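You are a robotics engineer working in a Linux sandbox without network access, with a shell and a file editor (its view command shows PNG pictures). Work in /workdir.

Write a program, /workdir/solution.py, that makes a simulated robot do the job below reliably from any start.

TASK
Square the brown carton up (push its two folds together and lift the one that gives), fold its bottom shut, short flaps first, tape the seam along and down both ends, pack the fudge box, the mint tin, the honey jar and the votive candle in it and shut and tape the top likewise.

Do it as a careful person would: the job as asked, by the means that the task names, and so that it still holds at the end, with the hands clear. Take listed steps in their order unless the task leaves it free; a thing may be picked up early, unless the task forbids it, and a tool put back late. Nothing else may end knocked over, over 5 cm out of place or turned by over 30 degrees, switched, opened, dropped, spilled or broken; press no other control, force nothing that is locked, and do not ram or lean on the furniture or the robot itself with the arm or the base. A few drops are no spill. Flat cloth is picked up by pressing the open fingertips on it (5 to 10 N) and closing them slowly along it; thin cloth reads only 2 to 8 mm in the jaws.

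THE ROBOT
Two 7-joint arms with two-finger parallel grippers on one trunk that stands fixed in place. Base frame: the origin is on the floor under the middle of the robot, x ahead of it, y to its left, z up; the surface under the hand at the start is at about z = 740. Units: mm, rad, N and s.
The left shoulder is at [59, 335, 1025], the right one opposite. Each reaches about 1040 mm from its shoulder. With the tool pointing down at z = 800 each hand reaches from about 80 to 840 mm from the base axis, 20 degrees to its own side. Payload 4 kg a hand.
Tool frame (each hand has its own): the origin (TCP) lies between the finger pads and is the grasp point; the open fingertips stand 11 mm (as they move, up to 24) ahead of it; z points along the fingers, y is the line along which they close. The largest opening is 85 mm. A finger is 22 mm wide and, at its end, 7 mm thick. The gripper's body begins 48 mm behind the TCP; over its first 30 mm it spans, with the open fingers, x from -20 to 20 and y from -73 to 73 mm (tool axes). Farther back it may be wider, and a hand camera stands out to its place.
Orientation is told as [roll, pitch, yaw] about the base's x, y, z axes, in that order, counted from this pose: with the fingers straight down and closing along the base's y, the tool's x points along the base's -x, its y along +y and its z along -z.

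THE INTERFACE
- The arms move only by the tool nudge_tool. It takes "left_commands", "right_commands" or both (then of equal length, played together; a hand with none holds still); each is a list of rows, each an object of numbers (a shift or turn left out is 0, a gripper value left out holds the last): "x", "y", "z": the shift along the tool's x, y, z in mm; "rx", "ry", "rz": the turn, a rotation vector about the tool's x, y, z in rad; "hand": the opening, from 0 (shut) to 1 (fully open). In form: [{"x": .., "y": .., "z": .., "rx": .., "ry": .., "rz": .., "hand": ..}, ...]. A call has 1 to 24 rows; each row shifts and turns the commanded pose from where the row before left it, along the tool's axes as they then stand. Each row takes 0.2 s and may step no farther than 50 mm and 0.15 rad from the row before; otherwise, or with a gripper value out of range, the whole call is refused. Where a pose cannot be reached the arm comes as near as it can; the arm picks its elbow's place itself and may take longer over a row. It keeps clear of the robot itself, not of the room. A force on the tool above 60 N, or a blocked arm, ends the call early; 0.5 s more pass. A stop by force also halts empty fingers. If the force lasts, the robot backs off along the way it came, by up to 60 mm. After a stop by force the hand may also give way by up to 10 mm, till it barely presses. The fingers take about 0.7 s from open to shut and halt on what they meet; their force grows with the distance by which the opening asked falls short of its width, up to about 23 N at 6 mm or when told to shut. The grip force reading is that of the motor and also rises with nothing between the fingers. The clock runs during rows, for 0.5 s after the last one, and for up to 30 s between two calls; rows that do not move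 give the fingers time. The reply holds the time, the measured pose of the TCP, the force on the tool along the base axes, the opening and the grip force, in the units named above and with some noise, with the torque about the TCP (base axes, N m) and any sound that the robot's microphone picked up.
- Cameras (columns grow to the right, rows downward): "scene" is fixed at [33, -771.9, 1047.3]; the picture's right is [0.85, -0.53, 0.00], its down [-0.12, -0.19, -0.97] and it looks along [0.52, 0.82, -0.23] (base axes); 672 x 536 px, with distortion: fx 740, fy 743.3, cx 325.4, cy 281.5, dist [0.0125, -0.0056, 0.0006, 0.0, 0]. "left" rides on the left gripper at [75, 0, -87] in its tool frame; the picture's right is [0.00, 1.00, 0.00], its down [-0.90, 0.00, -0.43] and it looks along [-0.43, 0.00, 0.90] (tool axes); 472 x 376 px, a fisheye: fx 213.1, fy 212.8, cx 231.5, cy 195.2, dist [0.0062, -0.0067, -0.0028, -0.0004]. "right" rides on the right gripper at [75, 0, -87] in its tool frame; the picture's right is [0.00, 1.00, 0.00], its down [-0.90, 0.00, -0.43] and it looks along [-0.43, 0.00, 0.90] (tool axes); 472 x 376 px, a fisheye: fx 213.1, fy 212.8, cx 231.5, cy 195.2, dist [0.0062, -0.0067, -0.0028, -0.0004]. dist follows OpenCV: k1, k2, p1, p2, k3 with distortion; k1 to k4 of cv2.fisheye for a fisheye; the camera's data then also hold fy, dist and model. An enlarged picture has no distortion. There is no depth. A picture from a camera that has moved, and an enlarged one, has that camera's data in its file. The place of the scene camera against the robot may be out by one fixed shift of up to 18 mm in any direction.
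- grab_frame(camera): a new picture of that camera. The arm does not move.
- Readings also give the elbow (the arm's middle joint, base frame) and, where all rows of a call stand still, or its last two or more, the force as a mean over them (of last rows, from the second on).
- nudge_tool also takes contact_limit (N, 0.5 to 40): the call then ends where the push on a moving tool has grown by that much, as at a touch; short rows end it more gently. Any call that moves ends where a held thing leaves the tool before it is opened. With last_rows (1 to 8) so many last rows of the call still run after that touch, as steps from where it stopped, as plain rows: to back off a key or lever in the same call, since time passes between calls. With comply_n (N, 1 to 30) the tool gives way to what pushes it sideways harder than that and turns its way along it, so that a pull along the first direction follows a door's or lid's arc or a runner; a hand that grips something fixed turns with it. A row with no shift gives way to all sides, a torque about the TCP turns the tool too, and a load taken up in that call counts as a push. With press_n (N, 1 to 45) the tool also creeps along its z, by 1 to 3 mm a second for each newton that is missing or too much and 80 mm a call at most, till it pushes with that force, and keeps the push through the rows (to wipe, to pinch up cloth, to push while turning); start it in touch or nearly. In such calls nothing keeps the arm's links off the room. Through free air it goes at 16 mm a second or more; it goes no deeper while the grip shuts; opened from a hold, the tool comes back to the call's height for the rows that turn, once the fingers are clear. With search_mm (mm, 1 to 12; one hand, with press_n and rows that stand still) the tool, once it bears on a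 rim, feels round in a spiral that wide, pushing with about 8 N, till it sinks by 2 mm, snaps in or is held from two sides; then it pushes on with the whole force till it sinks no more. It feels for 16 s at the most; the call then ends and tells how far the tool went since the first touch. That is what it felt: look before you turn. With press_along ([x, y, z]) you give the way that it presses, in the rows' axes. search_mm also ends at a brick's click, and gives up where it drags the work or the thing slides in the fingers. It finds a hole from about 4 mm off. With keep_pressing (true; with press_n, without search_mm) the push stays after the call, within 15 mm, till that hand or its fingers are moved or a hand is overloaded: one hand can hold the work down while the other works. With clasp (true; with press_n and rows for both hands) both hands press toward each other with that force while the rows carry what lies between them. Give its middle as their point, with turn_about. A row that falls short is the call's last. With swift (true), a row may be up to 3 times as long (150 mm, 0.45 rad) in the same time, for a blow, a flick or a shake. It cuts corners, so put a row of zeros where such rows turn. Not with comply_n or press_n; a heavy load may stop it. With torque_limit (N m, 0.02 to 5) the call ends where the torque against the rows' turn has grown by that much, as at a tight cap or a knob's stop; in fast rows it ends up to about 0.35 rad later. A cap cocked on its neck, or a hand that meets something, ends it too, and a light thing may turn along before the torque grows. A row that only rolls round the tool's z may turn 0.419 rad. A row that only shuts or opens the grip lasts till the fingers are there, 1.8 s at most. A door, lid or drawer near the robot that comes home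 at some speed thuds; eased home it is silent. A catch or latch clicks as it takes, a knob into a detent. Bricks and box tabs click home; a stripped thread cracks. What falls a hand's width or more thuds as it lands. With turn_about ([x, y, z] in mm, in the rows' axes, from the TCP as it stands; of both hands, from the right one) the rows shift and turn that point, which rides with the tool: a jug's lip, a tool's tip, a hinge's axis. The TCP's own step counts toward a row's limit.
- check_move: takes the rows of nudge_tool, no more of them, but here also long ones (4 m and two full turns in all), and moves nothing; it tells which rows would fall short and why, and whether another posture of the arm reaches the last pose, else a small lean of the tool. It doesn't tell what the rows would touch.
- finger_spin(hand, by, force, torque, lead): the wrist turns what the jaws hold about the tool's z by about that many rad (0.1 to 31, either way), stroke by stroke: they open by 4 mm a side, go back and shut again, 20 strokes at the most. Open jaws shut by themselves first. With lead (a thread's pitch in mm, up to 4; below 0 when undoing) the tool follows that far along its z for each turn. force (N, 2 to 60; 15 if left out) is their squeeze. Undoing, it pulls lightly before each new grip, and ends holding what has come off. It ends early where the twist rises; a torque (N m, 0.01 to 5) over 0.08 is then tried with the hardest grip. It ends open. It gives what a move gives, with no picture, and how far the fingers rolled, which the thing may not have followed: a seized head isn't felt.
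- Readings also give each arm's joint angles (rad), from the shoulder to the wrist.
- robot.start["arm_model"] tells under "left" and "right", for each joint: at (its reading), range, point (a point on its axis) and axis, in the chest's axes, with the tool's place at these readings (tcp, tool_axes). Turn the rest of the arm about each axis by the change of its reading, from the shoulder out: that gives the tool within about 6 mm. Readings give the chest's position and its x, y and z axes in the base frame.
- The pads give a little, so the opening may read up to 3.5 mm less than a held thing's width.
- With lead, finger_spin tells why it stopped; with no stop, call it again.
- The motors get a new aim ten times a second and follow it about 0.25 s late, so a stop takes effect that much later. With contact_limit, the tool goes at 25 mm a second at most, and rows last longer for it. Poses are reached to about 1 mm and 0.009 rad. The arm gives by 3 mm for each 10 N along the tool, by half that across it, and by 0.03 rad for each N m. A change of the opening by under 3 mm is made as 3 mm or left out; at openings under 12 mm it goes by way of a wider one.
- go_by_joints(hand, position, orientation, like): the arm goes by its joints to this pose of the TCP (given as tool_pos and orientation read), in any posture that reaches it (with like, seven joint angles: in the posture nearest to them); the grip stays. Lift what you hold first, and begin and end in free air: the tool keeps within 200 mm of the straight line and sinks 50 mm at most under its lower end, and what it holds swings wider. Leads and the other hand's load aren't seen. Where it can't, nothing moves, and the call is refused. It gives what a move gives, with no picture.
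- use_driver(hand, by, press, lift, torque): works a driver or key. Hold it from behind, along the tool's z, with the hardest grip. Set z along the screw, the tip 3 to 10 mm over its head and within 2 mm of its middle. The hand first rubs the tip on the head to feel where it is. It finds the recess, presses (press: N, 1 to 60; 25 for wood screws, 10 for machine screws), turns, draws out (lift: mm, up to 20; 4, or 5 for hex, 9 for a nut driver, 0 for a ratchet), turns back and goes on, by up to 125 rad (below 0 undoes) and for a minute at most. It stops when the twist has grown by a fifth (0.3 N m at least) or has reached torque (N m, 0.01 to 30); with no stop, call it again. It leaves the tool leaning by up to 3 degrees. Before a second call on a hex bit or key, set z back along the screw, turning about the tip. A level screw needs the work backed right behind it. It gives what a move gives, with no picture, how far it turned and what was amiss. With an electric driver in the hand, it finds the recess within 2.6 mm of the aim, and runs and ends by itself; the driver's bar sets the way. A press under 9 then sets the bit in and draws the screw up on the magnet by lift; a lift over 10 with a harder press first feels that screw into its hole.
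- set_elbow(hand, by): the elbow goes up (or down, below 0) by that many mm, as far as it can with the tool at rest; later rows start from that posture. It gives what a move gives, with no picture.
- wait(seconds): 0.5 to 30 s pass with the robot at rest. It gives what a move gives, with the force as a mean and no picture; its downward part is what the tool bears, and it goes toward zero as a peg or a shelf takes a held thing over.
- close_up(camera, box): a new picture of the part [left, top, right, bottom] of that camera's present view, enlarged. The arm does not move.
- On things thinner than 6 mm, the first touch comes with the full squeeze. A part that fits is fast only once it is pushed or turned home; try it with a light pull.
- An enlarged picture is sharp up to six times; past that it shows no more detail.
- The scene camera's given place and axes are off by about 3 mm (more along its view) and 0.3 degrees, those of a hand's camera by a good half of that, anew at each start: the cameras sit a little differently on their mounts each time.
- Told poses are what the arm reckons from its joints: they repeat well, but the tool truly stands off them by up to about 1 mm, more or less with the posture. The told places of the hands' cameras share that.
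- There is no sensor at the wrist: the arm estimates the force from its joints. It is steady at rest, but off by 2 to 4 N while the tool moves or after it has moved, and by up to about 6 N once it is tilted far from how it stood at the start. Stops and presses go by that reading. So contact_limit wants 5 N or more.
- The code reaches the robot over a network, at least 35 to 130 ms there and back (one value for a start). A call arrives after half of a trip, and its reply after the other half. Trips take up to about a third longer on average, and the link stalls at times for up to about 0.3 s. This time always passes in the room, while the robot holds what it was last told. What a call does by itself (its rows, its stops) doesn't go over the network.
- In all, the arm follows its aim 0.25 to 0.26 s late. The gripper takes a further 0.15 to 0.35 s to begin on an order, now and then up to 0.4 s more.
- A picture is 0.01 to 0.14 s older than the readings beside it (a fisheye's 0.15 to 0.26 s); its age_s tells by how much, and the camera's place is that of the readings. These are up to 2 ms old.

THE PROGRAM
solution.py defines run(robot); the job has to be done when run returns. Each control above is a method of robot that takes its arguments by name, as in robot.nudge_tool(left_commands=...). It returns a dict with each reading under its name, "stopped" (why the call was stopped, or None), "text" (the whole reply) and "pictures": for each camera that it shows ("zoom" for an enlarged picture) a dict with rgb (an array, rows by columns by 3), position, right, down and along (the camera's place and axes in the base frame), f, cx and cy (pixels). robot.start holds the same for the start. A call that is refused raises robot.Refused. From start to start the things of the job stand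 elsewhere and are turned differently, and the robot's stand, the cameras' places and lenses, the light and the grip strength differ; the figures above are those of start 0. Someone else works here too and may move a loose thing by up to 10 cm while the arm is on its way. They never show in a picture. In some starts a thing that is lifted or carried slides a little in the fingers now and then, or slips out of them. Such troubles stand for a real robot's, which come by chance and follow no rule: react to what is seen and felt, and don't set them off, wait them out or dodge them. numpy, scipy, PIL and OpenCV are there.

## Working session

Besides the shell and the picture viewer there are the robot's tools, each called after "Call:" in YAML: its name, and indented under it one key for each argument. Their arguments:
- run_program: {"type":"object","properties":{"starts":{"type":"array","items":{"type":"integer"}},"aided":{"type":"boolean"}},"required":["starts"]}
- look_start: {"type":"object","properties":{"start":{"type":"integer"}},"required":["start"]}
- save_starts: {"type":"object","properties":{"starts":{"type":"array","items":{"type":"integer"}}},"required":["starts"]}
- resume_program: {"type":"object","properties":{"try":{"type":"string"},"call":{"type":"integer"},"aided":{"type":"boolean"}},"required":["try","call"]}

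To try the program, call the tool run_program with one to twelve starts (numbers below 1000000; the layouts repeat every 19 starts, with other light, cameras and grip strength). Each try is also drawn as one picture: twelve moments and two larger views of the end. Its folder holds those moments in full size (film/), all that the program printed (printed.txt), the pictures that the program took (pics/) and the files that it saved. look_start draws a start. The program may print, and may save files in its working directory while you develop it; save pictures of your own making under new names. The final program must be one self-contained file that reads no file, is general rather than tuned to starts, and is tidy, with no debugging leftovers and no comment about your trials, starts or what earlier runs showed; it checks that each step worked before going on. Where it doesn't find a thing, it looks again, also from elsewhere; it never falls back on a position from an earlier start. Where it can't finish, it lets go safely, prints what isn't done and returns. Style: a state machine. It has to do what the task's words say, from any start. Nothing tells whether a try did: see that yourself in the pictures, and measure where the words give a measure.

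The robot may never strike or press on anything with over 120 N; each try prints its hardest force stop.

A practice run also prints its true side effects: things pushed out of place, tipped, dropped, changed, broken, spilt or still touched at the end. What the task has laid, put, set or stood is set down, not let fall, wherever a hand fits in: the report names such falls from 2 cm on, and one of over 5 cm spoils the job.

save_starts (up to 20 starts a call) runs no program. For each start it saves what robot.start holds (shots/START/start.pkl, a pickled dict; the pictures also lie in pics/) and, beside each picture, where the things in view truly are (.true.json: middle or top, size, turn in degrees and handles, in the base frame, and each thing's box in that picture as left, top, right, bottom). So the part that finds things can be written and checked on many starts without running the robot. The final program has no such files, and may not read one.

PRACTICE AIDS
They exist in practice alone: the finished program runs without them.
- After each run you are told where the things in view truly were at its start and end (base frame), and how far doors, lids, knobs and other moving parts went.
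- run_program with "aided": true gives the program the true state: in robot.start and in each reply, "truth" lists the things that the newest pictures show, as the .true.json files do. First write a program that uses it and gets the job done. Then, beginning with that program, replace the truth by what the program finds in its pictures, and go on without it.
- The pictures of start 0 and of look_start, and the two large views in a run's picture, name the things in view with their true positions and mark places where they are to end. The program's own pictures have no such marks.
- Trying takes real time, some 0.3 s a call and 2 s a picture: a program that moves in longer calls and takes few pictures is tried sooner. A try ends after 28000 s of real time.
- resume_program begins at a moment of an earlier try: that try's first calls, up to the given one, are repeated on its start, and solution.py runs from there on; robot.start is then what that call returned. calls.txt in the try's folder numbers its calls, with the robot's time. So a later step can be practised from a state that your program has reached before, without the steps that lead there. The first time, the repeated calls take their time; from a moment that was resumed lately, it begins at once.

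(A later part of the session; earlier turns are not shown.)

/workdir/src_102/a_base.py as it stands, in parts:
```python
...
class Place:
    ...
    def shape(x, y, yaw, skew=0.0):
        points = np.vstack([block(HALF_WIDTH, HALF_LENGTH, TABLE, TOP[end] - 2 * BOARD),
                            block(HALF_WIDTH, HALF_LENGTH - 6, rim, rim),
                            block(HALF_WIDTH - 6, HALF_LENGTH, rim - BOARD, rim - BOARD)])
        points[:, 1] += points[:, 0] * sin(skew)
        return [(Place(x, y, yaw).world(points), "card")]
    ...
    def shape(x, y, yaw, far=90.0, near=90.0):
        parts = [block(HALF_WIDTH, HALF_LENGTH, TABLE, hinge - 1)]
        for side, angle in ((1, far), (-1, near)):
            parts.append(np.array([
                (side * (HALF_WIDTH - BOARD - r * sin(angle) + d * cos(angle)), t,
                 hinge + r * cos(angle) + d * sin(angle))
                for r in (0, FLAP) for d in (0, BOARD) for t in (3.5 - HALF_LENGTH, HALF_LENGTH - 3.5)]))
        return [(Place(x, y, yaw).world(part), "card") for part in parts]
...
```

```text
start 237: the program ran to its end; ended at 685 s after 368 calls; force stops 0; side effects: none; picture: runs/102_start237/film.png
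truly, at the start (base frame, mm): brown carton middle [566.0, 84.0, 742.0], turned -95.0 degrees; fudge box middle [519.0, 400.0, 755.0], turned -129.0 degrees; brown carton inside top [522.0, 88.0, 818.0], turned -95.0 degrees; mint tin middle [371.0, 146.0, 752.0], turned 138.0 degrees; honey jar middle [661.0, 246.0, 761.0], turned 72.0 degrees; votive candle middle [583.0, 252.0, 759.0], turned 179.0 degrees; brown carton back bottom flap middle [465.0, -58.0, 751.0], turned to 0.0 degrees (shut 90.0, open 0.0); brown carton right bottom flap middle [466.0, -94.0, 744.0], turned to -0.0 degrees (shut 90.0, open 0.0); brown carton front bottom flap middle [478.0, 91.0, 742.0], turned to 0.0 degrees (shut 90.0, open 0.0); brown carton back wall middle [554.0, -66.0, 751.0], turned to 178.0 degrees (shut 90.0, open 0.0); brown carton left bottom flap middle [484.0, 126.0, 748.0], turned to 0.0 degrees (shut 90.0, open 0.0); brown carton left wall middle [569.0, 119.0, 748.0], turned to 2.0 degrees (shut 90.0, open 0.0); brown carton back top flap middle [642.0, -73.0, 751.0], turned to 0.0 degrees (shut 90.0, open 0.0); brown carton front top flap middle [655.0, 77.0, 742.0], turned to 0.0 degrees (shut 90.0, open 0.0); brown carton left top flap middle [654.0, 112.0, 748.0], turned to 0.0 degrees (shut 90.0, open 0.0)
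truly, at the end (base frame, mm): brown carton middle [486.0, -91.0, 792.0], turned -95.0 degrees; fudge box middle [374.0, -75.0, 761.0], turned 87.0 degrees; brown carton inside top [410.0, -84.0, 748.0], turned -95.0 degrees; mint tin middle [386.0, -153.0, 760.0], turned -92.0 degrees; honey jar middle [452.0, -69.0, 766.0], turned -4.0 degrees; votive candle middle [444.0, -115.0, 766.0], turned -71.0 degrees; brown carton front top flap middle [448.0, -88.0, 843.0], turned to 90.3 degrees (shut 90.0, open 0.0); brown carton left top flap middle [418.0, -14.0, 838.0], turned to 91.5 degrees (shut 90.0, open 0.0); brown carton back top flap middle [371.0, -87.0, 843.0], turned to 90.3 degrees (shut 90.0, open 0.0); brown carton right top flap middle [401.0, -160.0, 839.0], turned to 90.5 degrees (shut 90.0, open 0.0); brown carton left wall middle [420.0, 24.0, 792.0], turned to 87.5 degrees (shut 90.0, open 0.0); brown carton right wall middle [399.0, -199.0, 792.0], turned to 87.5 degrees (shut 90.0, open 0.0); brown carton back wall middle [333.0, -83.0, 792.0], turned to 92.5 degrees (shut 90.0, open 0.0); brown carton front bottom flap middle [448.0, -88.0, 742.0], turned to 90.0 degrees (shut 90.0, open 0.0); brown carton left bottom flap middle [418.0, -14.0, 745.0], turned to 89.7 degrees (shut 90.0, open 0.0); brown carton right bottom flap middle [401.0, -160.0, 745.0], turned to 89.7 degrees (shut 90.0, open 0.0)
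truly, parts that move: brown carton back bottom flap turns from 90 (shut) to 0 (open) degrees: 0 at the start, 0 to 90.4 on the way, 90.1 at the end; brown carton right bottom flap turns from 90 (shut) to 0 (open) degrees: -0 at the start, -0 to 153.5 on the way, 89.7 at the end; brown carton front bottom flap turns from 90 (shut) to 0 (open) degrees: 0 at the start, 0 to 90.4 on the way, 90 at the end; brown carton back wall turns from 90 (shut) to 0 (open) degrees: 178 at the start, 45 to 178 on the way, 92.5 at the end; brown carton left bottom flap turns from 90 (shut) to 0 (open) degrees: 0 at the start, 0 to 151.9 on the way, 89.7 at the end; brown carton left wall turns from 90 (shut) to 0 (open) degrees: 2 at the start, 2 to 135 on the way, 87.5 at the end; brown carton back top flap turns from 90 (shut) to 0 (open) degrees: 0 at the start, 0 to 90.4 on the way, 90.3 at the end; brown carton front top flap turns from 90 (shut) to 0 (open) degrees: 0 at the start, 0 to 90.4 on the way, 90.3 at the end
tape (top): the tape was not heard to part
letting go: the tape gun slipped out of the right hand
Not done: tape the top

start 238: the program ran to its end; ended at 739 s after 389 calls; force stops 0; side effects: none; picture: runs/102_start238/film.png
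truly, at the start (base frame, mm): brown carton middle [494.0, -64.0, 742.0], turned -96.0 degrees; fudge box middle [672.0, 163.0, 755.0], turned -94.0 degrees; brown carton inside top [450.0, -59.0, 818.0], turned -96.0 degrees; mint tin middle [508.0, 191.0, 752.0], turned 98.0 degrees; honey jar middle [660.0, 296.0, 761.0], turned 48.0 degrees; votive candle middle [502.0, 307.0, 759.0], turned 74.0 degrees; brown carton back wall middle [478.0, -213.0, 751.0], turned to 178.0 degrees (shut 90.0, open 0.0); brown carton back top flap middle [566.0, -223.0, 751.0], turned to 0.0 degrees (shut 90.0, open 0.0); brown carton back bottom flap middle [390.0, -204.0, 751.0], turned to 0.0 degrees (shut 90.0, open 0.0); brown carton front top flap middle [582.0, -74.0, 742.0], turned to 0.0 degrees (shut 90.0, open 0.0); brown carton left wall middle [498.0, -29.0, 748.0], turned to 2.0 degrees (shut 90.0, open 0.0); brown carton right bottom flap middle [390.0, -239.0, 744.0], turned to -0.0 degrees (shut 90.0, open 0.0); brown carton left top flap middle [582.0, -38.0, 748.0], turned to 0.0 degrees (shut 90.0, open 0.0); brown carton front bottom flap middle [406.0, -55.0, 742.0], turned to 0.0 degrees (shut 90.0, open 0.0); brown carton left bottom flap middle [413.0, -20.0, 748.0], turned to 0.0 degrees (shut 90.0, open 0.0); green tape gun middle [573.0, -412.0, 769.0], turned -6.0 degrees
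truly, at the end (base frame, mm): brown carton middle [513.0, -183.0, 792.0], turned -88.0 degrees; brown carton right top flap middle [437.0, -262.0, 839.0], turned to 90.8 degrees (shut 90.0, open 0.0); brown carton right wall middle [439.0, -300.0, 792.0], turned to 87.5 degrees (shut 90.0, open 0.0); brown carton left top flap middle [436.0, -114.0, 837.0], turned to 93.4 degrees (shut 90.0, open 0.0); brown carton left wall middle [433.0, -76.0, 792.0], turned to 87.5 degrees (shut 90.0, open 0.0); green tape gun middle [577.0, -417.0, 769.0], turned -6.0 degrees; brown carton back top flap middle [398.0, -192.0, 843.0], turned to 90.2 degrees (shut 90.0, open 0.0); brown carton front top flap middle [475.0, -184.0, 843.0], turned to 90.4 degrees (shut 90.0, open 0.0); brown carton back wall middle [360.0, -194.0, 792.0], turned to 92.5 degrees (shut 90.0, open 0.0)
truly, parts that move: brown carton back wall turns from 90 (shut) to 0 (open) degrees: 178 at the start, 45 to 178 on the way, 92.5 at the end; brown carton back top flap turns from 90 (shut) to 0 (open) degrees: 0 at the start, 0 to 90.4 on the way, 90.2 at the end; brown carton back bottom flap turns from 90 (shut) to 0 (open) degrees: 0 at the start, 0 to 90.4 on the way, 90 at the end; brown carton front top flap turns from 90 (shut) to 0 (open) degrees: 0 at the start, 0 to 90.4 on the way, 90.4 at the end; brown carton left wall turns from 90 (shut) to 0 (open) degrees: 2 at the start, 2 to 135 on the way, 87.5 at the end; brown carton right bottom flap turns from 90 (shut) to 0 (open) degrees: -0 at the start, -0 to 154 on the way, 89.7 at the end; brown carton left top flap turns from 90 (shut) to 0 (open) degrees: 0 at the start, 0 to 155.2 on the way, 93.4 at the end; brown carton front bottom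 flap turns from 90 (shut) to 0 (open) degrees: 0 at the start, 0 to 90.3 on the way, 90 at the end
pack (top): the fudge box has been moved
The carton is packed and taped.
```

```bash
cd /workdir; sed -n 637,783p src/d_job.py; grep -l "not heard to part" runs/*/printed.txt; sed -n 72,88p src/d_job.py
```

```text
        hands.go(right=[self.gun_grasp(0, 80), self.over_gun(300)])

    def roller_at(self, along, height, pitch):
        """The right hand's waypoint with the gun's roller there, from the middle of the seam."""
        carton, hang = self.carton, gun_axes(self.gun_hang[3])
        axes = turn(carton.n, pitch) @ np.column_stack([-Z, -carton.t, -carton.n]) @ hang.T
        return carton.at(0, along, TOP[self.end] + height) - axes @ (self.gun_hang[:3] + hang @ GUN_ROLLER), axes

    def measure_gun(self):
        """See with the left camera how the gun hangs in the right hand."""
        hands, carton = self.hands, self.carton
        self.gun_hang = vec(*GUN_HANG)
        pose = self.roller_at(-250, TABLE + 130 - TOP[self.end], 0)
        middle = carton.at(0, -200, TABLE + 250)
        for rise in (40, 28):
            back = carton.t * cos(rise) + Z * sin(rise)
            hands.go([(middle + back * 200 - carton.n * CAMERA_OUT, frame(-back, carton.n), FULL_OPENING)],
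                     [raised(pose, 60), pose], spin=7)
            result = fit(hands.look("left"), held_gun_shape(*hands.pose("right")), GUN_HANG, (15, 1, 15, 8),
                         WIDE_REACHES)
            if result.support > 0.4 and np.all(np.abs(result.values - GUN_HANG) < (25, 5, 25, 12)):
                self.gun_hang = result.values
                hands.true_up()
                return
        raise Setback("the gun is not seen in the hand")

    def holding_flaps(self, along, height, opening):
        """The left hand's waypoint with a finger on either side of the seam."""
        carton = self.carton
        return tip_at(carton.at(0, along, TOP[self.end] + height),
                      frame(-Z * cos(20) - carton.t * sin(20), -carton.t), opening)

    def bracing(self, height):
        """The left hand's waypoint on the far flap, out of the way of the gun."""
        carton, things, poses = self.carton, Obstacles(self.surroundings()), []
        for azimuth in (35, 30, 25):
            axes = frame(-(carton.t * cos(azimuth) + carton.n * sin(azimuth)) * cos(33) - Z * sin(33), Z)
            poses.append(tip_at(carton.at(58, 75, TOP[self.end] - 13) + axes[:, 0] * 10, axes))
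        best = min(poses, key=lambda pose: lack(things.room(*pose), 10)
                   + self.hands.arms["left"].strain([pose]))
        return raised(best, height + 13)

    def lay_tape(self):
        """Roll the tape up the right end, along the seam and down the left end, and cut it."""
        hands, carton, edge = self.hands, self.carton, HALF_LENGTH
        deeper = np.zeros(3)

        def roll(rows, **options):
            hands.go(right=[(position + deeper, axes) for position, axes in (self.roller_at(*row) for row in rows)],
                     **options)

        def bear(row, way, force):
            for _ in range(3):
                missing = force + hands.force("right") @ way
                if -7 < missing < 2:
                    break
                deeper[:] += way * np.clip(missing, -1, 4)
                roll([row], step=5)

        def check_free():
            if norm(hands.force("right")) > 10:
                raise Setback("the gun has met something on its way to the carton")
        hands.go([self.holding_flaps(30, 150, 75), self.holding_flaps(0, 85, 75)],
                 [self.roller_at(-200, 40, 30), self.roller_at(-160, -45, 56)], spin=7)
        check_free()
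        hands.true_up()
        hands.go([self.holding_flaps(0, height, opening) for height, opening in (
            (50, 75), (42, 62), (42, 62), (28, 62), (28, 44), (28, 44), (28, 44), (12, 44),
            (12, 26), (12, 26), (12, 26), (-10, 26))], step=8)
        hands.sounds.clear()
        roll([(-134, -45, 56)], step=20)
        check_free()
        roll([(-118, -45, 56)], step=5)
        bear((-118, -45, 56), carton.t, 7)
        roll([(-118, -4, 56)], step=8)
        if not hands.heard("rip"):
            raise Setback("the tape has not taken on the end wall")
        deeper[:] /= 2
        roll([(-120, 6, 52), (-119, 12, 44), (-110, 12, 34), (-100, 8, 28), (-90, 6, 25)], step=12, spin=5.7)
        deeper[:] = 0
        bear((-90, 6, 25), -Z, 8)
        roll([(-60, 6, 20)], step=12)
        hands.go([self.holding_flaps(0, 25, 40), self.holding_flaps(50, 60, 40), self.bracing(60), self.bracing(10)])
        hands.elbow_to("left", TABLE + 300)
        hands.elbow_to("right")
        hands.go([self.bracing(-13)], step=6)
        for row in ((0, 6, 15), (40, 6, 11)):
            roll([row], step=14)
            bear(row, -Z, 8)
            hands.elbow_to("right")
        for rows in ([(80, 7, 5)], [(105, 9, -10), (113, 10, -25)]):
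            roll(rows, step=14, spin=5.7)
            hands.elbow_to("right")
        roll([(edge + 12 * sin(a), 12 * cos(a), pitch) for a, pitch in ((30, -35), (60, -42), (90, -48))],
             step=15, spin=5.7)
        hands.sounds.clear()
        hands.tare("right")
        roll([(116, -8, -50), (112, -14, -50), (110, -28, -50)], step=6)
        bear((110, -28, -50), -carton.t, 5 if hands.heard("rip") else 9)
        with suppress(OutOfReach):
            roll([(110, -50, -50)], step=6)
        roll([(120, -50, -46), (126, -50, -36), (134, -50, -26)], step=10, spin=4.6)
        roll([(170, -30, -26)], step=15)
        roll([(170, 60, -10), (-100, 120, 10)])
        hands.go([self.bracing(60)])
        self.resume = "check_tape"
        if not hands.heard("snap"):
            raise Setback("the tape was not heard to part")

    def tape(self):
        """Take the gun, tape the seam unless that is done, and lay the gun back where it was."""
        self.resume = "spot_gun"
        self.take_gun()
        if f"tape the {self.end}" not in self.done:
            self.tip_gun()
            self.see_carton("left", roof_form(self.end, 60.0))
            if not self.at_station():
                self.resume = "stand_back"
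                raise Setback("the carton has been pushed off its station")
            self.measure_gun()
            self.lay_tape()
        self.return_gun()
        return "check_tape"

    def stand_back(self):
        self.locate_at_station(roof_form(self.end, 60.0))
        return "spot_gun"

    def check_tape(self):
        """See that the tape lies along the whole seam and down both ends."""
        hands, level = self.hands, TOP[self.end]
        self.locate(roof_form(self.end, 90.0))
        carton = self.carton
        parts = {"seam": (hands.look("right")[0], np.arange(-100, 101, 5), (level,))}
        hands.both([[above(carton.at(0, SIDE[hand] * 270, level), 170) for hand in HANDS]])
        for hand, view in zip(HANDS, hands.look(*HANDS)):
            parts[hand + " end"] = view, (SIDE[hand] * HALF_LENGTH,), level - np.arange(12, 33, 4)
        for name, (view, ts, zs) in parts.items():
            if taped_share(view, carton, ts, zs) < 0.97:
                self.resume = "spot_gun"
                raise Setback(f"the tape does not lie on the {name}")
        self.tick(f"tape the {self.end}")
        if self.gun_home:
            return "spot_gun"
        return "turn_over" if self.end == "bottom" else "finish"

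    # ------------------------------------------------------------ packing
runs/052_start12/printed.txt
runs/052_start18/printed.txt
runs/052_start4/printed.txt
runs/052_start7/printed.txt
runs/059_start44/printed.txt
runs/102_start235/printed.txt
runs/102_start237/printed.txt
    def rise(self, hand):
        """Take a hand off the carton's side, or off what its fingers are round, and up."""
        hands = self.hands
        position, axes = hands.aim[hand] = hands.pose(hand)
        outside = self.carton.local(position)[:2]
        outside -= np.clip(outside, (-HALF_WIDTH, -HALF_LENGTH), (HALF_WIDTH, HALF_LENGTH))
        if hands.load[hand] == GUN:
            position = position + 25 * self.carton.t * np.sign(outside[1]) * (position[2] < SAFE_LEVEL - 100)
        elif hands.opening(hand) < 8 and norm(outside) > 1 and position[2] < TOP[self.end] + FLAP:
            position = position + 20 * unit(outside[0] * self.carton.n + outside[1] * self.carton.t)
        height = lack(position[2], TOP[self.end] + FLAP + (190 if hands.load[hand] == GUN else 70))
        try:
            hands.go(**{hand: [(position, axes), (position + Z * height, axes)]}, step=30)
        except OutOfReach:
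            hands.go(**{hand: [hands.eased(hand, (position + Z * height, plumb(axes)))]}, step=30)

    # ------------------------------------------------------------ looking
```

View /workdir/runs/102_start237/film.png

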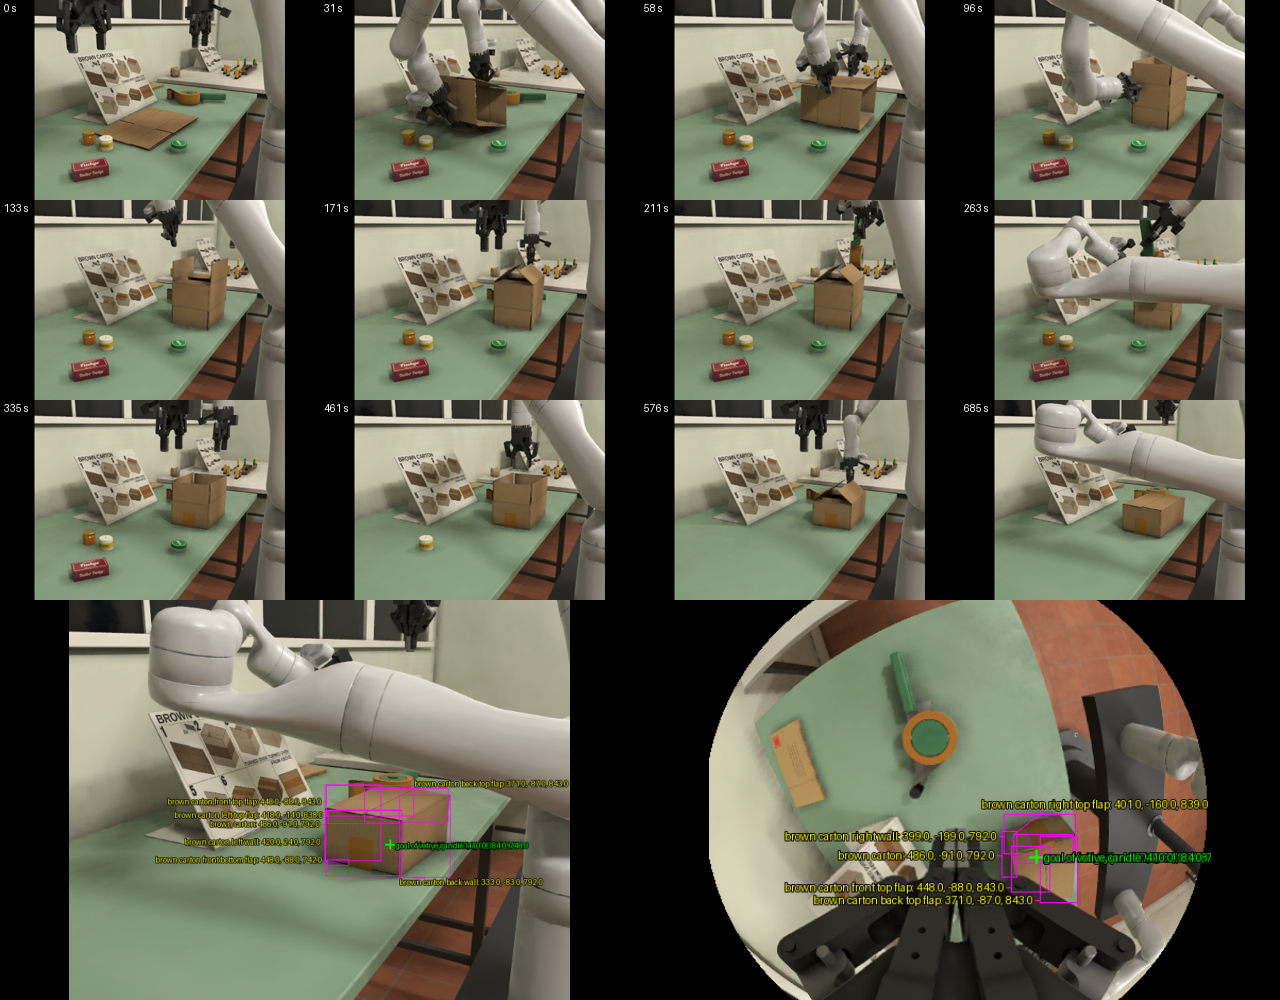

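```bash
cd /workdir; tail -45 runs/102_start237/calls.txt | cut -c1-150; ls runs/102_start237/pics | grep png | tail -12 | tr '\n' ' '; ls runs/102_start237 runs/102_start237/film; cat src/c_motion.py | sed -n '/^class Hands/,$p'
```

```text
324 609.8 s grab_frame
325 614.0 s nudge_tool
326 618.6 s nudge_tool
327 619.7 s nudge_tool
328 621.1 s nudge_tool
329 622.8 s nudge_tool
330 626.6 s nudge_tool
331 627.4 s nudge_tool
332 628.1 s nudge_tool
333 628.9 s nudge_tool
334 630.5 s nudge_tool
335 633.6 s nudge_tool
336 634.9 s set_elbow
337 636.6 s set_elbow
338 638.0 s nudge_tool
339 639.8 s nudge_tool
340 640.5 s nudge_tool
341 641.3 s nudge_tool
342 642.1 s nudge_tool
343 643.3 s set_elbow
344 644.6 s nudge_tool
345 646.8 s set_elbow
346 648.6 s set_elbow
347 650.3 s nudge_tool
348 651.5 s set_elbow
349 654.6 s nudge_tool
350 656.8 s set_elbow
351 657.7 s set_elbow
352 660.2 s nudge_tool
353 662.3 s nudge_tool
354 663.1 s nudge_tool
355 663.8 s nudge_tool
356 664.6 s nudge_tool
357 666.0 s nudge_tool
358 668.5 s nudge_tool
359 670.5 s nudge_tool
360 673.2 s nudge_tool
361 674.2 s nudge_tool
362 675.2 s wait
363 676.2 s nudge_tool
364 677.6 s nudge_tool
365 678.5 s nudge_tool
366 680.6 s nudge_tool
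367 684.4 s nudge_tool
368 685.4 s wait
318_right.png 322_left.png 323_right.png 330_right.png 334_left.png 335_right.png 342_right.png 345_right.png 350_right.png 353_right.png 365_left.png 369_left.png runs/102_start237:
calls.txt
film
film.png
pics
printed.txt
solution.py

runs/102_start237/film:
00_0s.png
01_31s.png
02_58s.png
03_96s.png
04_133s.png
05_171s.png
06_211s.png
07_263s.png
08_335s.png
09_461s.png
10_576s.png
11_685s.png
class Hands:
    """Both arms, moved through waypoints in the base frame."""

    def __init__(self, robot):
        self.robot, self.reading = robot, robot.start
        self.arms = {hand: Arm(robot.start, hand) for hand in HANDS}
        self.aim = {hand: self.pose(hand) for hand in HANDS}
        self.zero = {hand: np.zeros(3) for hand in HANDS}
        self.load = dict.fromkeys(HANDS)
        self.table = {}
        self.sounds = []

    def pose(self, hand):
        orientation = Rotation.from_euler("xyz", self.reading[hand + "_orientation"]).as_matrix()
        return np.array(self.reading[hand + "_tool_pos"], float), orientation @ TOOL_AT_REST

    def opening(self, hand):
        return float(np.clip(self.reading[hand + "_width"], 0, FULL_OPENING))

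    def force(self, hand):
        """The force on the tool since it was last tared."""
        return np.array(self.reading[hand + "_ft_force"], float) - self.zero[hand]

    def tare(self, hand):
        self.zero[hand] = np.array(self.reading[hand + "_ft_force"], float)

    def true_up(self, *hands):
        """In free air: take the measured pose for the aim and the measured force for none."""
        for hand in hands or HANDS:
            position, orientation = self.pose(hand)
            askew = Rotation.from_matrix(orientation.T @ self.aim[hand][1]).magnitude() > 0.015
            self.aim[hand] = position, orientation if askew else self.aim[hand][1]
            self.tare(hand)

    def wait(self, seconds):
        self.take(self.robot.wait(seconds=seconds))

    def take(self, reading):
        self.reading = reading
        self.sounds += re.findall(r"heard: ([^\n]*)", reading["text"])

    def heard(self, sound):
        return any(sound in line for line in self.sounds)

    def view(self, hand, picture):
        view = View(picture, self.table.get(hand), *self.pose(hand), self.opening(hand), bool(self.load[hand]))
        self.table[hand] = view.reference
        return view

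    def look(self, *hands):
        self.wait(0.5)
        return [self.view(hand, self.robot.grab_frame(camera=hand)["pictures"][hand]) for hand in hands]

    def grip(self, hand, opening):
        self.go(**{hand: [(*self.aim[hand], opening)]})
        self.wait(0.5)

    def joints(self, hand):
        return np.array(self.reading[hand + "_joint angles"], float)

    def astray(self, hand):
        """Whether an arm with its fingers down is far from its usual posture."""
        return np.any(np.abs(self.joints(hand) - USUAL_POSTURE) > POSTURE_SLACK)

    def go_by_joints(self, hand, position, orientation):
        """Bring the hand to a pose in free air, with the arm in its usual posture."""
        angles = Rotation.from_matrix(orientation @ TOOL_AT_REST).as_euler("xyz")
        self.take(self.robot.go_by_joints(hand=hand, position=position.tolist(), orientation=angles.tolist(),
                                          like=USUAL_POSTURE))
        self.true_up(hand)

    def elbow_to(self, hand, height=math.inf):
        """Swing an elbow towards that height, or to the top; one order takes it only part of the way."""
        for _ in range(3):
            before = self.reading[hand + "_elbow"][2]
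            if abs(height - before) < 12:
                return
            with suppress(self.robot.Refused):
                self.take(self.robot.set_elbow(hand=hand, by=float(np.clip(height - before, -150, 150))))
            if abs(self.reading[hand + "_elbow"][2] - before) < 12:
                return

    def eased(self, hand, waypoint):
        return self.arms[hand].eased(waypoint)

    def strain(self, pairs):
        return sum(self.arms[hand].strain(way) for hand, way in zip(HANDS, zip(*pairs)))

    def shifted(self, hand, shift, *opening):
        return (self.aim[hand][0] + shift, self.aim[hand][1], *opening)

    def both(self, pairs, **options):
        """Go through pairs of (left, right) waypoints."""
        return self.go([pair[0] for pair in pairs], [pair[1] for pair in pairs], **options)

    def reach(self, pair):
        """Go to a pair of waypoints in stages, and lift an elbow that swings out till its wrist straightens."""
        legs = [self.legs(hand, [waypoint])[0] for hand, waypoint in zip(HANDS, pair)]
        for share in (1 / 3, 2 / 3, 1):
            self.both([[leg.pose(share) for leg in legs]])
            for hand in HANDS:
                if abs(self.joints(hand)[5]) < 1:
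                    self.elbow_to(hand)

    def go(self, left=(), right=(), step=48.0, spin=8.3, touch=None):
        """Go through the waypoints, the hands reaching their k-th ones together.

        No row is longer than step or turns by more than spin. With touch, a push of that
        many N ends the move, and the result is False.
        """
        legs = {hand: self.legs(hand, way) for hand, way in zip(HANDS, (left, right)) if len(way)}
        poses = {hand: [] for hand in legs}
        for together in zip_longest(*legs.values()):
            count = max(max(1, math.ceil(max(leg.length / step, leg.angle / spin) - 1e-6))
                        for leg in together if leg)
            for hand, leg in zip(legs, together):
                poses[hand] += [leg.pose((k + 1) / count) if leg else poses[hand][-1] for k in range(count)]
        return self.play(poses, touch)

    def legs(self, hand, way):
        """The legs between the waypoints: the long way round where the wrist's stop is between."""
        arm, legs = self.arms[hand], []
        roll = arm.roll_sense * math.degrees(self.joints(hand)[6])
        for start, end in zip([self.aim[hand], *way], way):
            leg = Leg(start, end)
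            roll += leg.twist
            if end[1][2, 2] < -0.8:
                wanted = arm.roll(*end[:2])
                turns = round((wanted - roll) / 360)
                if leg.angle > 40:
                    leg.twist, roll = leg.twist + 360 * turns, wanted
                else:
                    roll = wanted - 360 * turns
            legs.append(leg)
        return legs

    def rows(self, hand, poses):
        """The rows that lead from the hand's aim through the poses."""
        rows = []
        for position, orientation, *opening in poses:
            here, axes = self.aim[hand]
            change = [*axes.T @ (position - here), *Rotation.from_matrix(axes.T @ orientation).as_rotvec()]
            rows.append(dict(zip(("x", "y", "z", "rx", "ry", "rz"), map(float, change))))
            if opening:
                rows[-1]["hand"] = min(1.0, opening[0] / FULL_OPENING)
            self.aim[hand] = position, orientation
        return rows

    def play(self, poses, touch):
        """Send the poses, 24 to a call; a row that falls a little short does not end the move."""
        for first in range(0, max(map(len, poses.values()), default=0), 24):
            commands = {hand + "_commands": self.rows(hand, way[first:first + 24]) for hand, way in poses.items()}
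            self.take(self.robot.nudge_tool(**commands, **({"contact_limit": touch} if touch else {})))
            stop = self.reading["stopped"] or ""
            short = re.search(r".*out of reach.*short by (\S+) mm and (\S+) rad.*", self.reading["text"])
            if not (stop or short):
                continue
            aims = self.aim
            self.aim = {hand: self.pose(hand) if stop or hand in poses else aims[hand] for hand in HANDS}
            if touch and "as much as was asked" in stop:
                return False
            if stop and "left the tool" not in stop:
                raise Setback(stop)
            if not stop and (float(short[1]) > 8 or float(short[2]) > 0.05):
                raise OutOfReach(short[0])
            self.wait(0.5)
            self.check_loads()
            played = first + int(re.search(r"row (\d+)", stop or short[0])[1]) - bool(stop)
            return self.go(**{hand: poses[hand][played:] if hand in poses else [aims[hand]] for hand in HANDS},
                           touch=touch)
        self.check_loads()
        return True

    def check_loads(self):
        for hand, load in self.load.items():
            if load and self.opening(hand) < 8:
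                self.load[hand] = None
                raise Setback(f"the {load} slipped out of the {hand} hand")


def above(point, distance, yaw=0.0, opening=FULL_OPENING):
    """The waypoint that has a hand's camera that far over the point."""
    return (point + Z * (distance - CAMERA_BACK) - heading(yaw) * CAMERA_OUT,
            frame(-Z, heading(yaw)), opening)


def clasp(point, along, gap, camera, slant):
    """Both shut hands at the carton's end walls, their fingers slanted about the camera's side."""
    outward, pair = np.cross(camera, along), []
    for side in (1, -1):
        axes = frame(-side * along * cos(slant) - outward * sin(slant), camera)
        upper_edge = 7 * (outward * cos(slant) - side * along * sin(slant))
        pair.append(tip_at(point + side * along * (HALF_LENGTH + gap) + 7 * outward - upper_edge, axes))
    return pair
```

```bash
cd /workdir; python3 - <<'E'
import cv2,numpy as np,glob
a=cv2.imread('runs/102_start237/film/11_685s.png'); print(a.shape)
b=cv2.imread('runs/102_start237/film.png')
h,w=a.shape[:2]
c=cv2.resize(a[int(h*.38):int(h*.75),int(w*.45):int(w*.85)],None,fx=3,fy=3,interpolation=cv2.INTER_CUBIC)
cv2.imwrite('pics/m.png',c)
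E
sed -n 120,215p runs/102_start235/calls.txt | awk '{printf "%s %s %s | ", $1,$2,substr($4,1,5)}'; echo; ls runs/102_start235/pics | grep png | tr '\n' ' '; sed -n 460,636p src/d_job.py
```

```text
(400, 640, 3)
120 239.8 nudge | 121 240.6 nudge | 122 241.4 nudge | 123 243.5 set_e | 124 244.4 set_e | 125 245.8 nudge | 126 246.7 nudge | 127 247.5 nudge | 128 248.3 nudge | 129 249.7 set_e | 130 251.3 nudge | 131 253.6 set_e | 132 254.5 set_e | 133 257.6 nudge | 134 259.8 set_e | 135 260.7 set_e | 136 263.1 nudge | 137 265.3 nudge | 138 266.1 nudge | 139 266.9 nudge | 140 267.8 nudge | 141 269.2 nudge | 142 271.8 nudge | 143 273.0 nudge | 144 276.6 nudge | 145 277.6 nudge | 146 278.7 wait | 147 279.7 nudge | 148 281.1 nudge | 149 282.1 nudge | 150 284.4 nudge | 151 289.9 nudge | 152 291.1 nudge | 153 294.7 nudge | 154 296.1 nudge | 155 297.2 wait | 156 300.0 nudge | 157 305.2 nudge | 158 308.2 nudge | 159 310.7 set_e | 160 311.6 set_e | 161 318.2 go_by | 162 321.2 nudge | 163 322.3 wait | 164 322.4 grab_ | 165 325.0 nudge | 166 326.8 nudge | 167 329.3 set_e | 168 330.9 set_e | 169 333.6 go_by | 170 336.2 nudge | 171 337.3 wait | 172 337.4 grab_ | 173 338.5 wait | 174 338.6 grab_ | 175 341.4 nudge | 176 342.5 wait | 177 342.6 grab_ | 178 342.7 grab_ | 179 343.9 wait | 180 345.3 nudge | 181 346.7 nudge | 182 347.7 nudge | 183 353.1 nudge | 184 354.2 wait | 185 354.3 grab_ | 186 356.7 nudge | 187 357.8 wait | 188 357.9 grab_ | 189 359.4 nudge | 190 364.6 nudge | 191 365.7 wait | 192 365.8 grab_ | 193 368.4 nudge | 194 369.6 wait | 195 369.6 grab_ | 196 371.1 nudge | 197 372.2 wait | 198 374.8 nudge | 199 376.4 nudge | 200 378.8 nudge | 201 383.0 nudge | 202 385.8 nudge | 203 387.0 nudge | 204 390.6 nudge | 205 392.6 nudge | 206 393.7 wait | 207 393.8 grab_ | 208 395.0 wait |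 209 396.0 nudge | 210 397.0 nudge | 211 398.0 nudge | 212 398.8 nudge | 213 404.2 nudge | 214 405.4 nudge | 215 409.1 nudge | 
000_left.png 000_right.png 000_scene.png 004_left.png 005_right.png 009_left.png 010_right.png 013_left.png 014_right.png 028_right.png 032_left.png 033_right.png 042_right.png 053_left.png 054_right.png 063_right.png 067_left.png 068_right.png 077_right.png 081_left.png 082_right.png 097_right.png 101_right.png 106_right.png 109_right.png 123_left.png 127_left.png 197_right.png 206_right.png 208_right.png 211_left.png 212_right.png 220_right.png 223_right.png 227_right.png 230_right.png 243_left.png 259_right.png 262_left.png 263_right.png 270_right.png 274_right.png 278_right.png 281_right.png 294_left.png 297_left.png 345_right.png 347_right.png 350_left.png 351_right.png 354_right.png 364_left.png 365_right.png 376_right.png 381_left.png 385_left.png 388_left.png 394_left.png 402_left.png 408_left.png 411_left.png 414_left.png 420_left.png 429_left.png 434_left.png 437_left.png 446_right.png 451_right.png 454_right.png 469_left.png 474_left.png 479_left.png 482_left.png 485_left.png 488_left.png 495_left.png 498_left.png 501_left.png 507_left.png 515_left.png 521_left.png 524_left.png 527_left.png 533_left.png 541_left.png 544_right.png 548_left.png 549_right.png 556_right.png 559_left.png 560_right.png 567_right.png 571_right.png 575_right.png 578_right.png 590_left.png 593_left.png 603_right.png 610_left.png 611_right.png 614_right.png 631_right.png 634_right.png 638_right.png 645_right.png 649_right.png 652_right.png 666_left.png 669_left.png 713_right.png 715_right.png 718_left.png 719_right.png         return "spot_gun"

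    # ------------------------------------------------------------ taping

    def gun_grasp(self, swing=0.0, lift=0.0):
        """The pose that holds the gun's handle, lifted about the roller by the angle of swing."""
        gun, point = self.gun, self.gun_hold.point
        n, t, z = rested(point, self.gun_rest)
        grip = gun.at(n, t, max(z + 7, TABLE + 30) + lift)
        return grip + (150 - point[0]) * (gun.n * (1 - cos(swing)) + Z * sin(swing)), frame(-Z, -gun.n)

    def gun_carried(self):
        return self.hands.eased("right", (vec(480, self.carton.y - 350, TABLE + 430), frame(-Z, X)))

    def swing_gun_clear(self):
        """Take the hanging gun away from the carton, and only then turn it."""
        position, axes = self.gun_carried()
        self.hands.go(right=[(position, self.hands.aim["right"][1]), (position, axes)], spin=7)

    def over_gun(self, lift):
        return self.hands.eased("right", (*self.gun_grasp(0, lift), 55))

    def spot_gun(self):
        """Bring the right hand over the gun till that is seen lying flat where it is expected."""
        hands, self.resume = self.hands, "seek_gun"
        self.gun_rest, self.gun_hold = "flat", MIDDLE_HOLD
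        for lift in (160, 230, 160, 195):
            hands.go([self.parked("left")], [self.over_gun(300), self.over_gun(lift)])
            place, rest = find_gun(hands.look("right"), self.gun, 220)
            if rest == "flat":
                before, self.gun = self.gun, place
                if place.close_to(before, 20, 8):
                    return "tape"
            elif rest:
                break
        raise Setback("the tape gun does not lie where it did")

    def seek_gun(self):
        """Look for the gun all over the table, and from nearer at how it rests."""
        for views in self.overviews():
            rough, _ = find_gun(views, self.carton, 650)
            for shift in (110 * Y, -110 * Y, -90 * X) if rough else ():
                place, rest = find_gun(self.look_down(rough.at(0, 0, TABLE) + shift, 380), rough, 150)
                if not place:
                    continue
                self.gun, self.gun_rest, self.gun_hold = place, rest, MIDDLE_HOLD
                if rest != "flat":
                    return "flip_gun" if rest == "flipped" else "topple_gun"
                self.hands.go(right=[self.over_gun(300)])
                return "tape"
        raise Setback("the tape gun is not found")

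    def topple_gun(self):
        """Take the gun that stands on its edge by its roll, bring it into the open and lay it on its plate."""
        hands, self.resume = self.hands, "spot_gun"
        n, _, hub = rested(GUN_ROLL, self.gun_rest)
        side = np.sign(GUN_RESTS[self.gun_rest][0])
        start = Place(*self.gun.at(n, 0, 0)[:2], self.gun.yaw)
        spot = Place(450, self.carton.y - 355, 230 - 90 * side)

        def pose(place, angle=0.0, back=0.0):
            rotation = turn(place.n, -side * angle)
            reach = rotation @ (Z * (hub - TABLE + 36 + back) - side * 24 * place.t)
            return place.at(0, side * 24, TABLE + angle / 5) + reach, rotation @ frame(-Z, -side * place.n)
        hands.go(right=[hands.eased("right", (*pose(start, 0, 230), FULL_OPENING)), pose(start, 0, 60)])
        self.feel_down("right", pose(start), "beside the tape roll")
        hands.grip("right", 0)
        hands.go(right=[pose(place, 0, 20) for place in (start, Place(spot.x, spot.y, start.yaw), spot)], step=20)
        hands.elbow_to("right")
        hands.go(right=[pose(spot, angle) for angle in range(0, 49, 8)], step=10)
        hands.grip("right", FULL_OPENING)
        hands.go(right=[pose(spot, 48, 55)], step=8)
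        hands.go(right=[hands.eased("right", pose(spot, 0, 230))])
        self.gun = Place(*spot.at(-n, side * 75, 0)[:2], spot.yaw)
        return "spot_gun"

    def handle_grasp(self, facing):
        """The waypoint at the resting gun's handle, leaning if it must; facing is 1 for the camera over the roll."""
        things, arm, gun = self.all_but(GUN), self.hands.arms["right"], self.gun

        def pose(tilt, lean):
            axes = turn(gun.n, tilt) @ turn(gun.t, lean) @ frame(-Z, facing * gun.n)
            return self.gun_grasp(0, abs(tilt) / 5)[0], axes, 55

        def cost(angles):
            return arm.strain([pose(*angles)]) + 3 * lack(things.room(*pose(*angles)), 10) + abs(angles[0])
        return pose(*min(product((0, -15, 15), (0, -15, 15, -30, 30)), key=cost))

    def high_over(self, pose, lift):
        return self.hands.eased("right", (pose[0] + Z * lift, plumb(pose[1])))

    def flip_gun(self):
        """Let the gun that lies upside down hang by its handle's end, and lay it on its other face."""
        hands, self.gun_hold, self.resume = self.hands, END_HOLD, "spot_gun"
        pose = self.handle_grasp(1)
        hands.go(right=[self.high_over(pose, 300), raised(pose, 70)])
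        self.feel_down("right", pose, "beside the gun's handle")
        self.shut_on_gun()
        hands.go(right=[self.high_over(pose, 380)], step=20)
        self.swing_gun_clear()
        self.return_gun()
        return "spot_gun"

    def feel_down(self, hand, waypoint, where):
        self.hands.true_up()
        if not self.hands.go(**{hand: [waypoint]}, touch=10):
            raise Setback(f"the fingers met something {where}")

    def shut_on_gun(self):
        hands = self.hands
        hands.grip("right", 0)
        if not 15 < hands.opening("right") < 28:
            hands.grip("right", 55)
            raise Setback("the fingers did not shut on the gun's handle")
        hands.load["right"], self.gun_home = GUN, self.gun_home or self.gun

    def take_gun(self):
        hands, pose = self.hands, self.handle_grasp(-1)
        hands.go(right=[hands.eased("right", raised(pose, 160))])
        for lift in (50, 0):
            self.feel_down("right", raised(pose, lift), "beside the gun's handle")
            place = place_by_handle(hands.look("right"), self.gun)
            if not place or not self.gun.close_to(place, 11, 4):
                raise Setback("the tape gun has been moved")
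        self.shut_on_gun()
        hands.go(right=[self.high_over(pose, 150)], step=15)
        hands.go(right=[self.high_over(pose, 360)])

    def untwist_loaded(self):
        """Turn the right upper arm back to its usual posture where it stands upright, so that the gun keeps still."""
        hands, back = self.hands, self.hands.aim["right"]
        upright = hands.arms["right"].shoulder + vec(290, -85, 215), back[1]
        hands.go(right=[upright], step=25)
        hands.elbow_to("right")
        with suppress(self.robot.Refused):
            hands.go_by_joints("right", *upright)
        hands.go(right=[back], step=25)

    def tip_gun(self):
        """With the left hand, tip the gun in the right one till its handle rests on the palm."""
        hands, grip = self.hands, vec(470, -340, TABLE + 450)

        def finger(droop, clear=0.0):
            ahead, up = Y * cos(droop) - Z * sin(droop), Y * sin(droop) + Z * cos(droop)
            return tip_at(grip + 127 * ahead + (17 + clear) * up - 15 * X, frame(-Y - Z, X))
        hands.go(right=[(grip, frame(-Z, -Y))], spin=7)
        if hands.astray("right"):
            self.untwist_loaded()
        hands.go([raised(hands.aim["left"], 190), finger(0, 60), finger(0, 10)])
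        hands.go([finger(droop) for droop in np.linspace(0, GUN_HANG[3], 6)], step=12)
        hands.go([finger(GUN_HANG[3], 120)])
        self.swing_gun_clear()

    def carry_gun(self):
        try:
            self.hands.go(right=[self.gun_carried()], spin=7)
        except OutOfReach:
            self.hands.go_by_joints("right", *self.gun_carried())

    def return_gun(self):
        """Stand the hanging gun on its roller where it came from, and lay its handle down.

        One that was taken upside down is first swung past plumb.
        """
        hands, droop = self.hands, self.gun_hold.droop
        self.carry_gun()
        if self.gun_rest == "flipped":
            position, axes = self.gun_carried()
            hands.go(right=[hands.eased("right", (position, turn(Y, -70) @ axes))], spin=7)
            hands.wait(2)
            self.carry_gun()
        self.gun, self.gun_rest = self.gun_home, "flat"
        high = hands.eased("right", self.gun_grasp(droop, 420 - 5 * droop))
        hands.go(right=[high, self.gun_grasp(droop, 28)], spin=7)
        hands.go(right=[self.gun_grasp(swing) for swing in np.arange(droop - 2, -1, -10)], step=15)
        hands.load["right"] = self.gun_home = None
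        hands.grip("right", 55)
```

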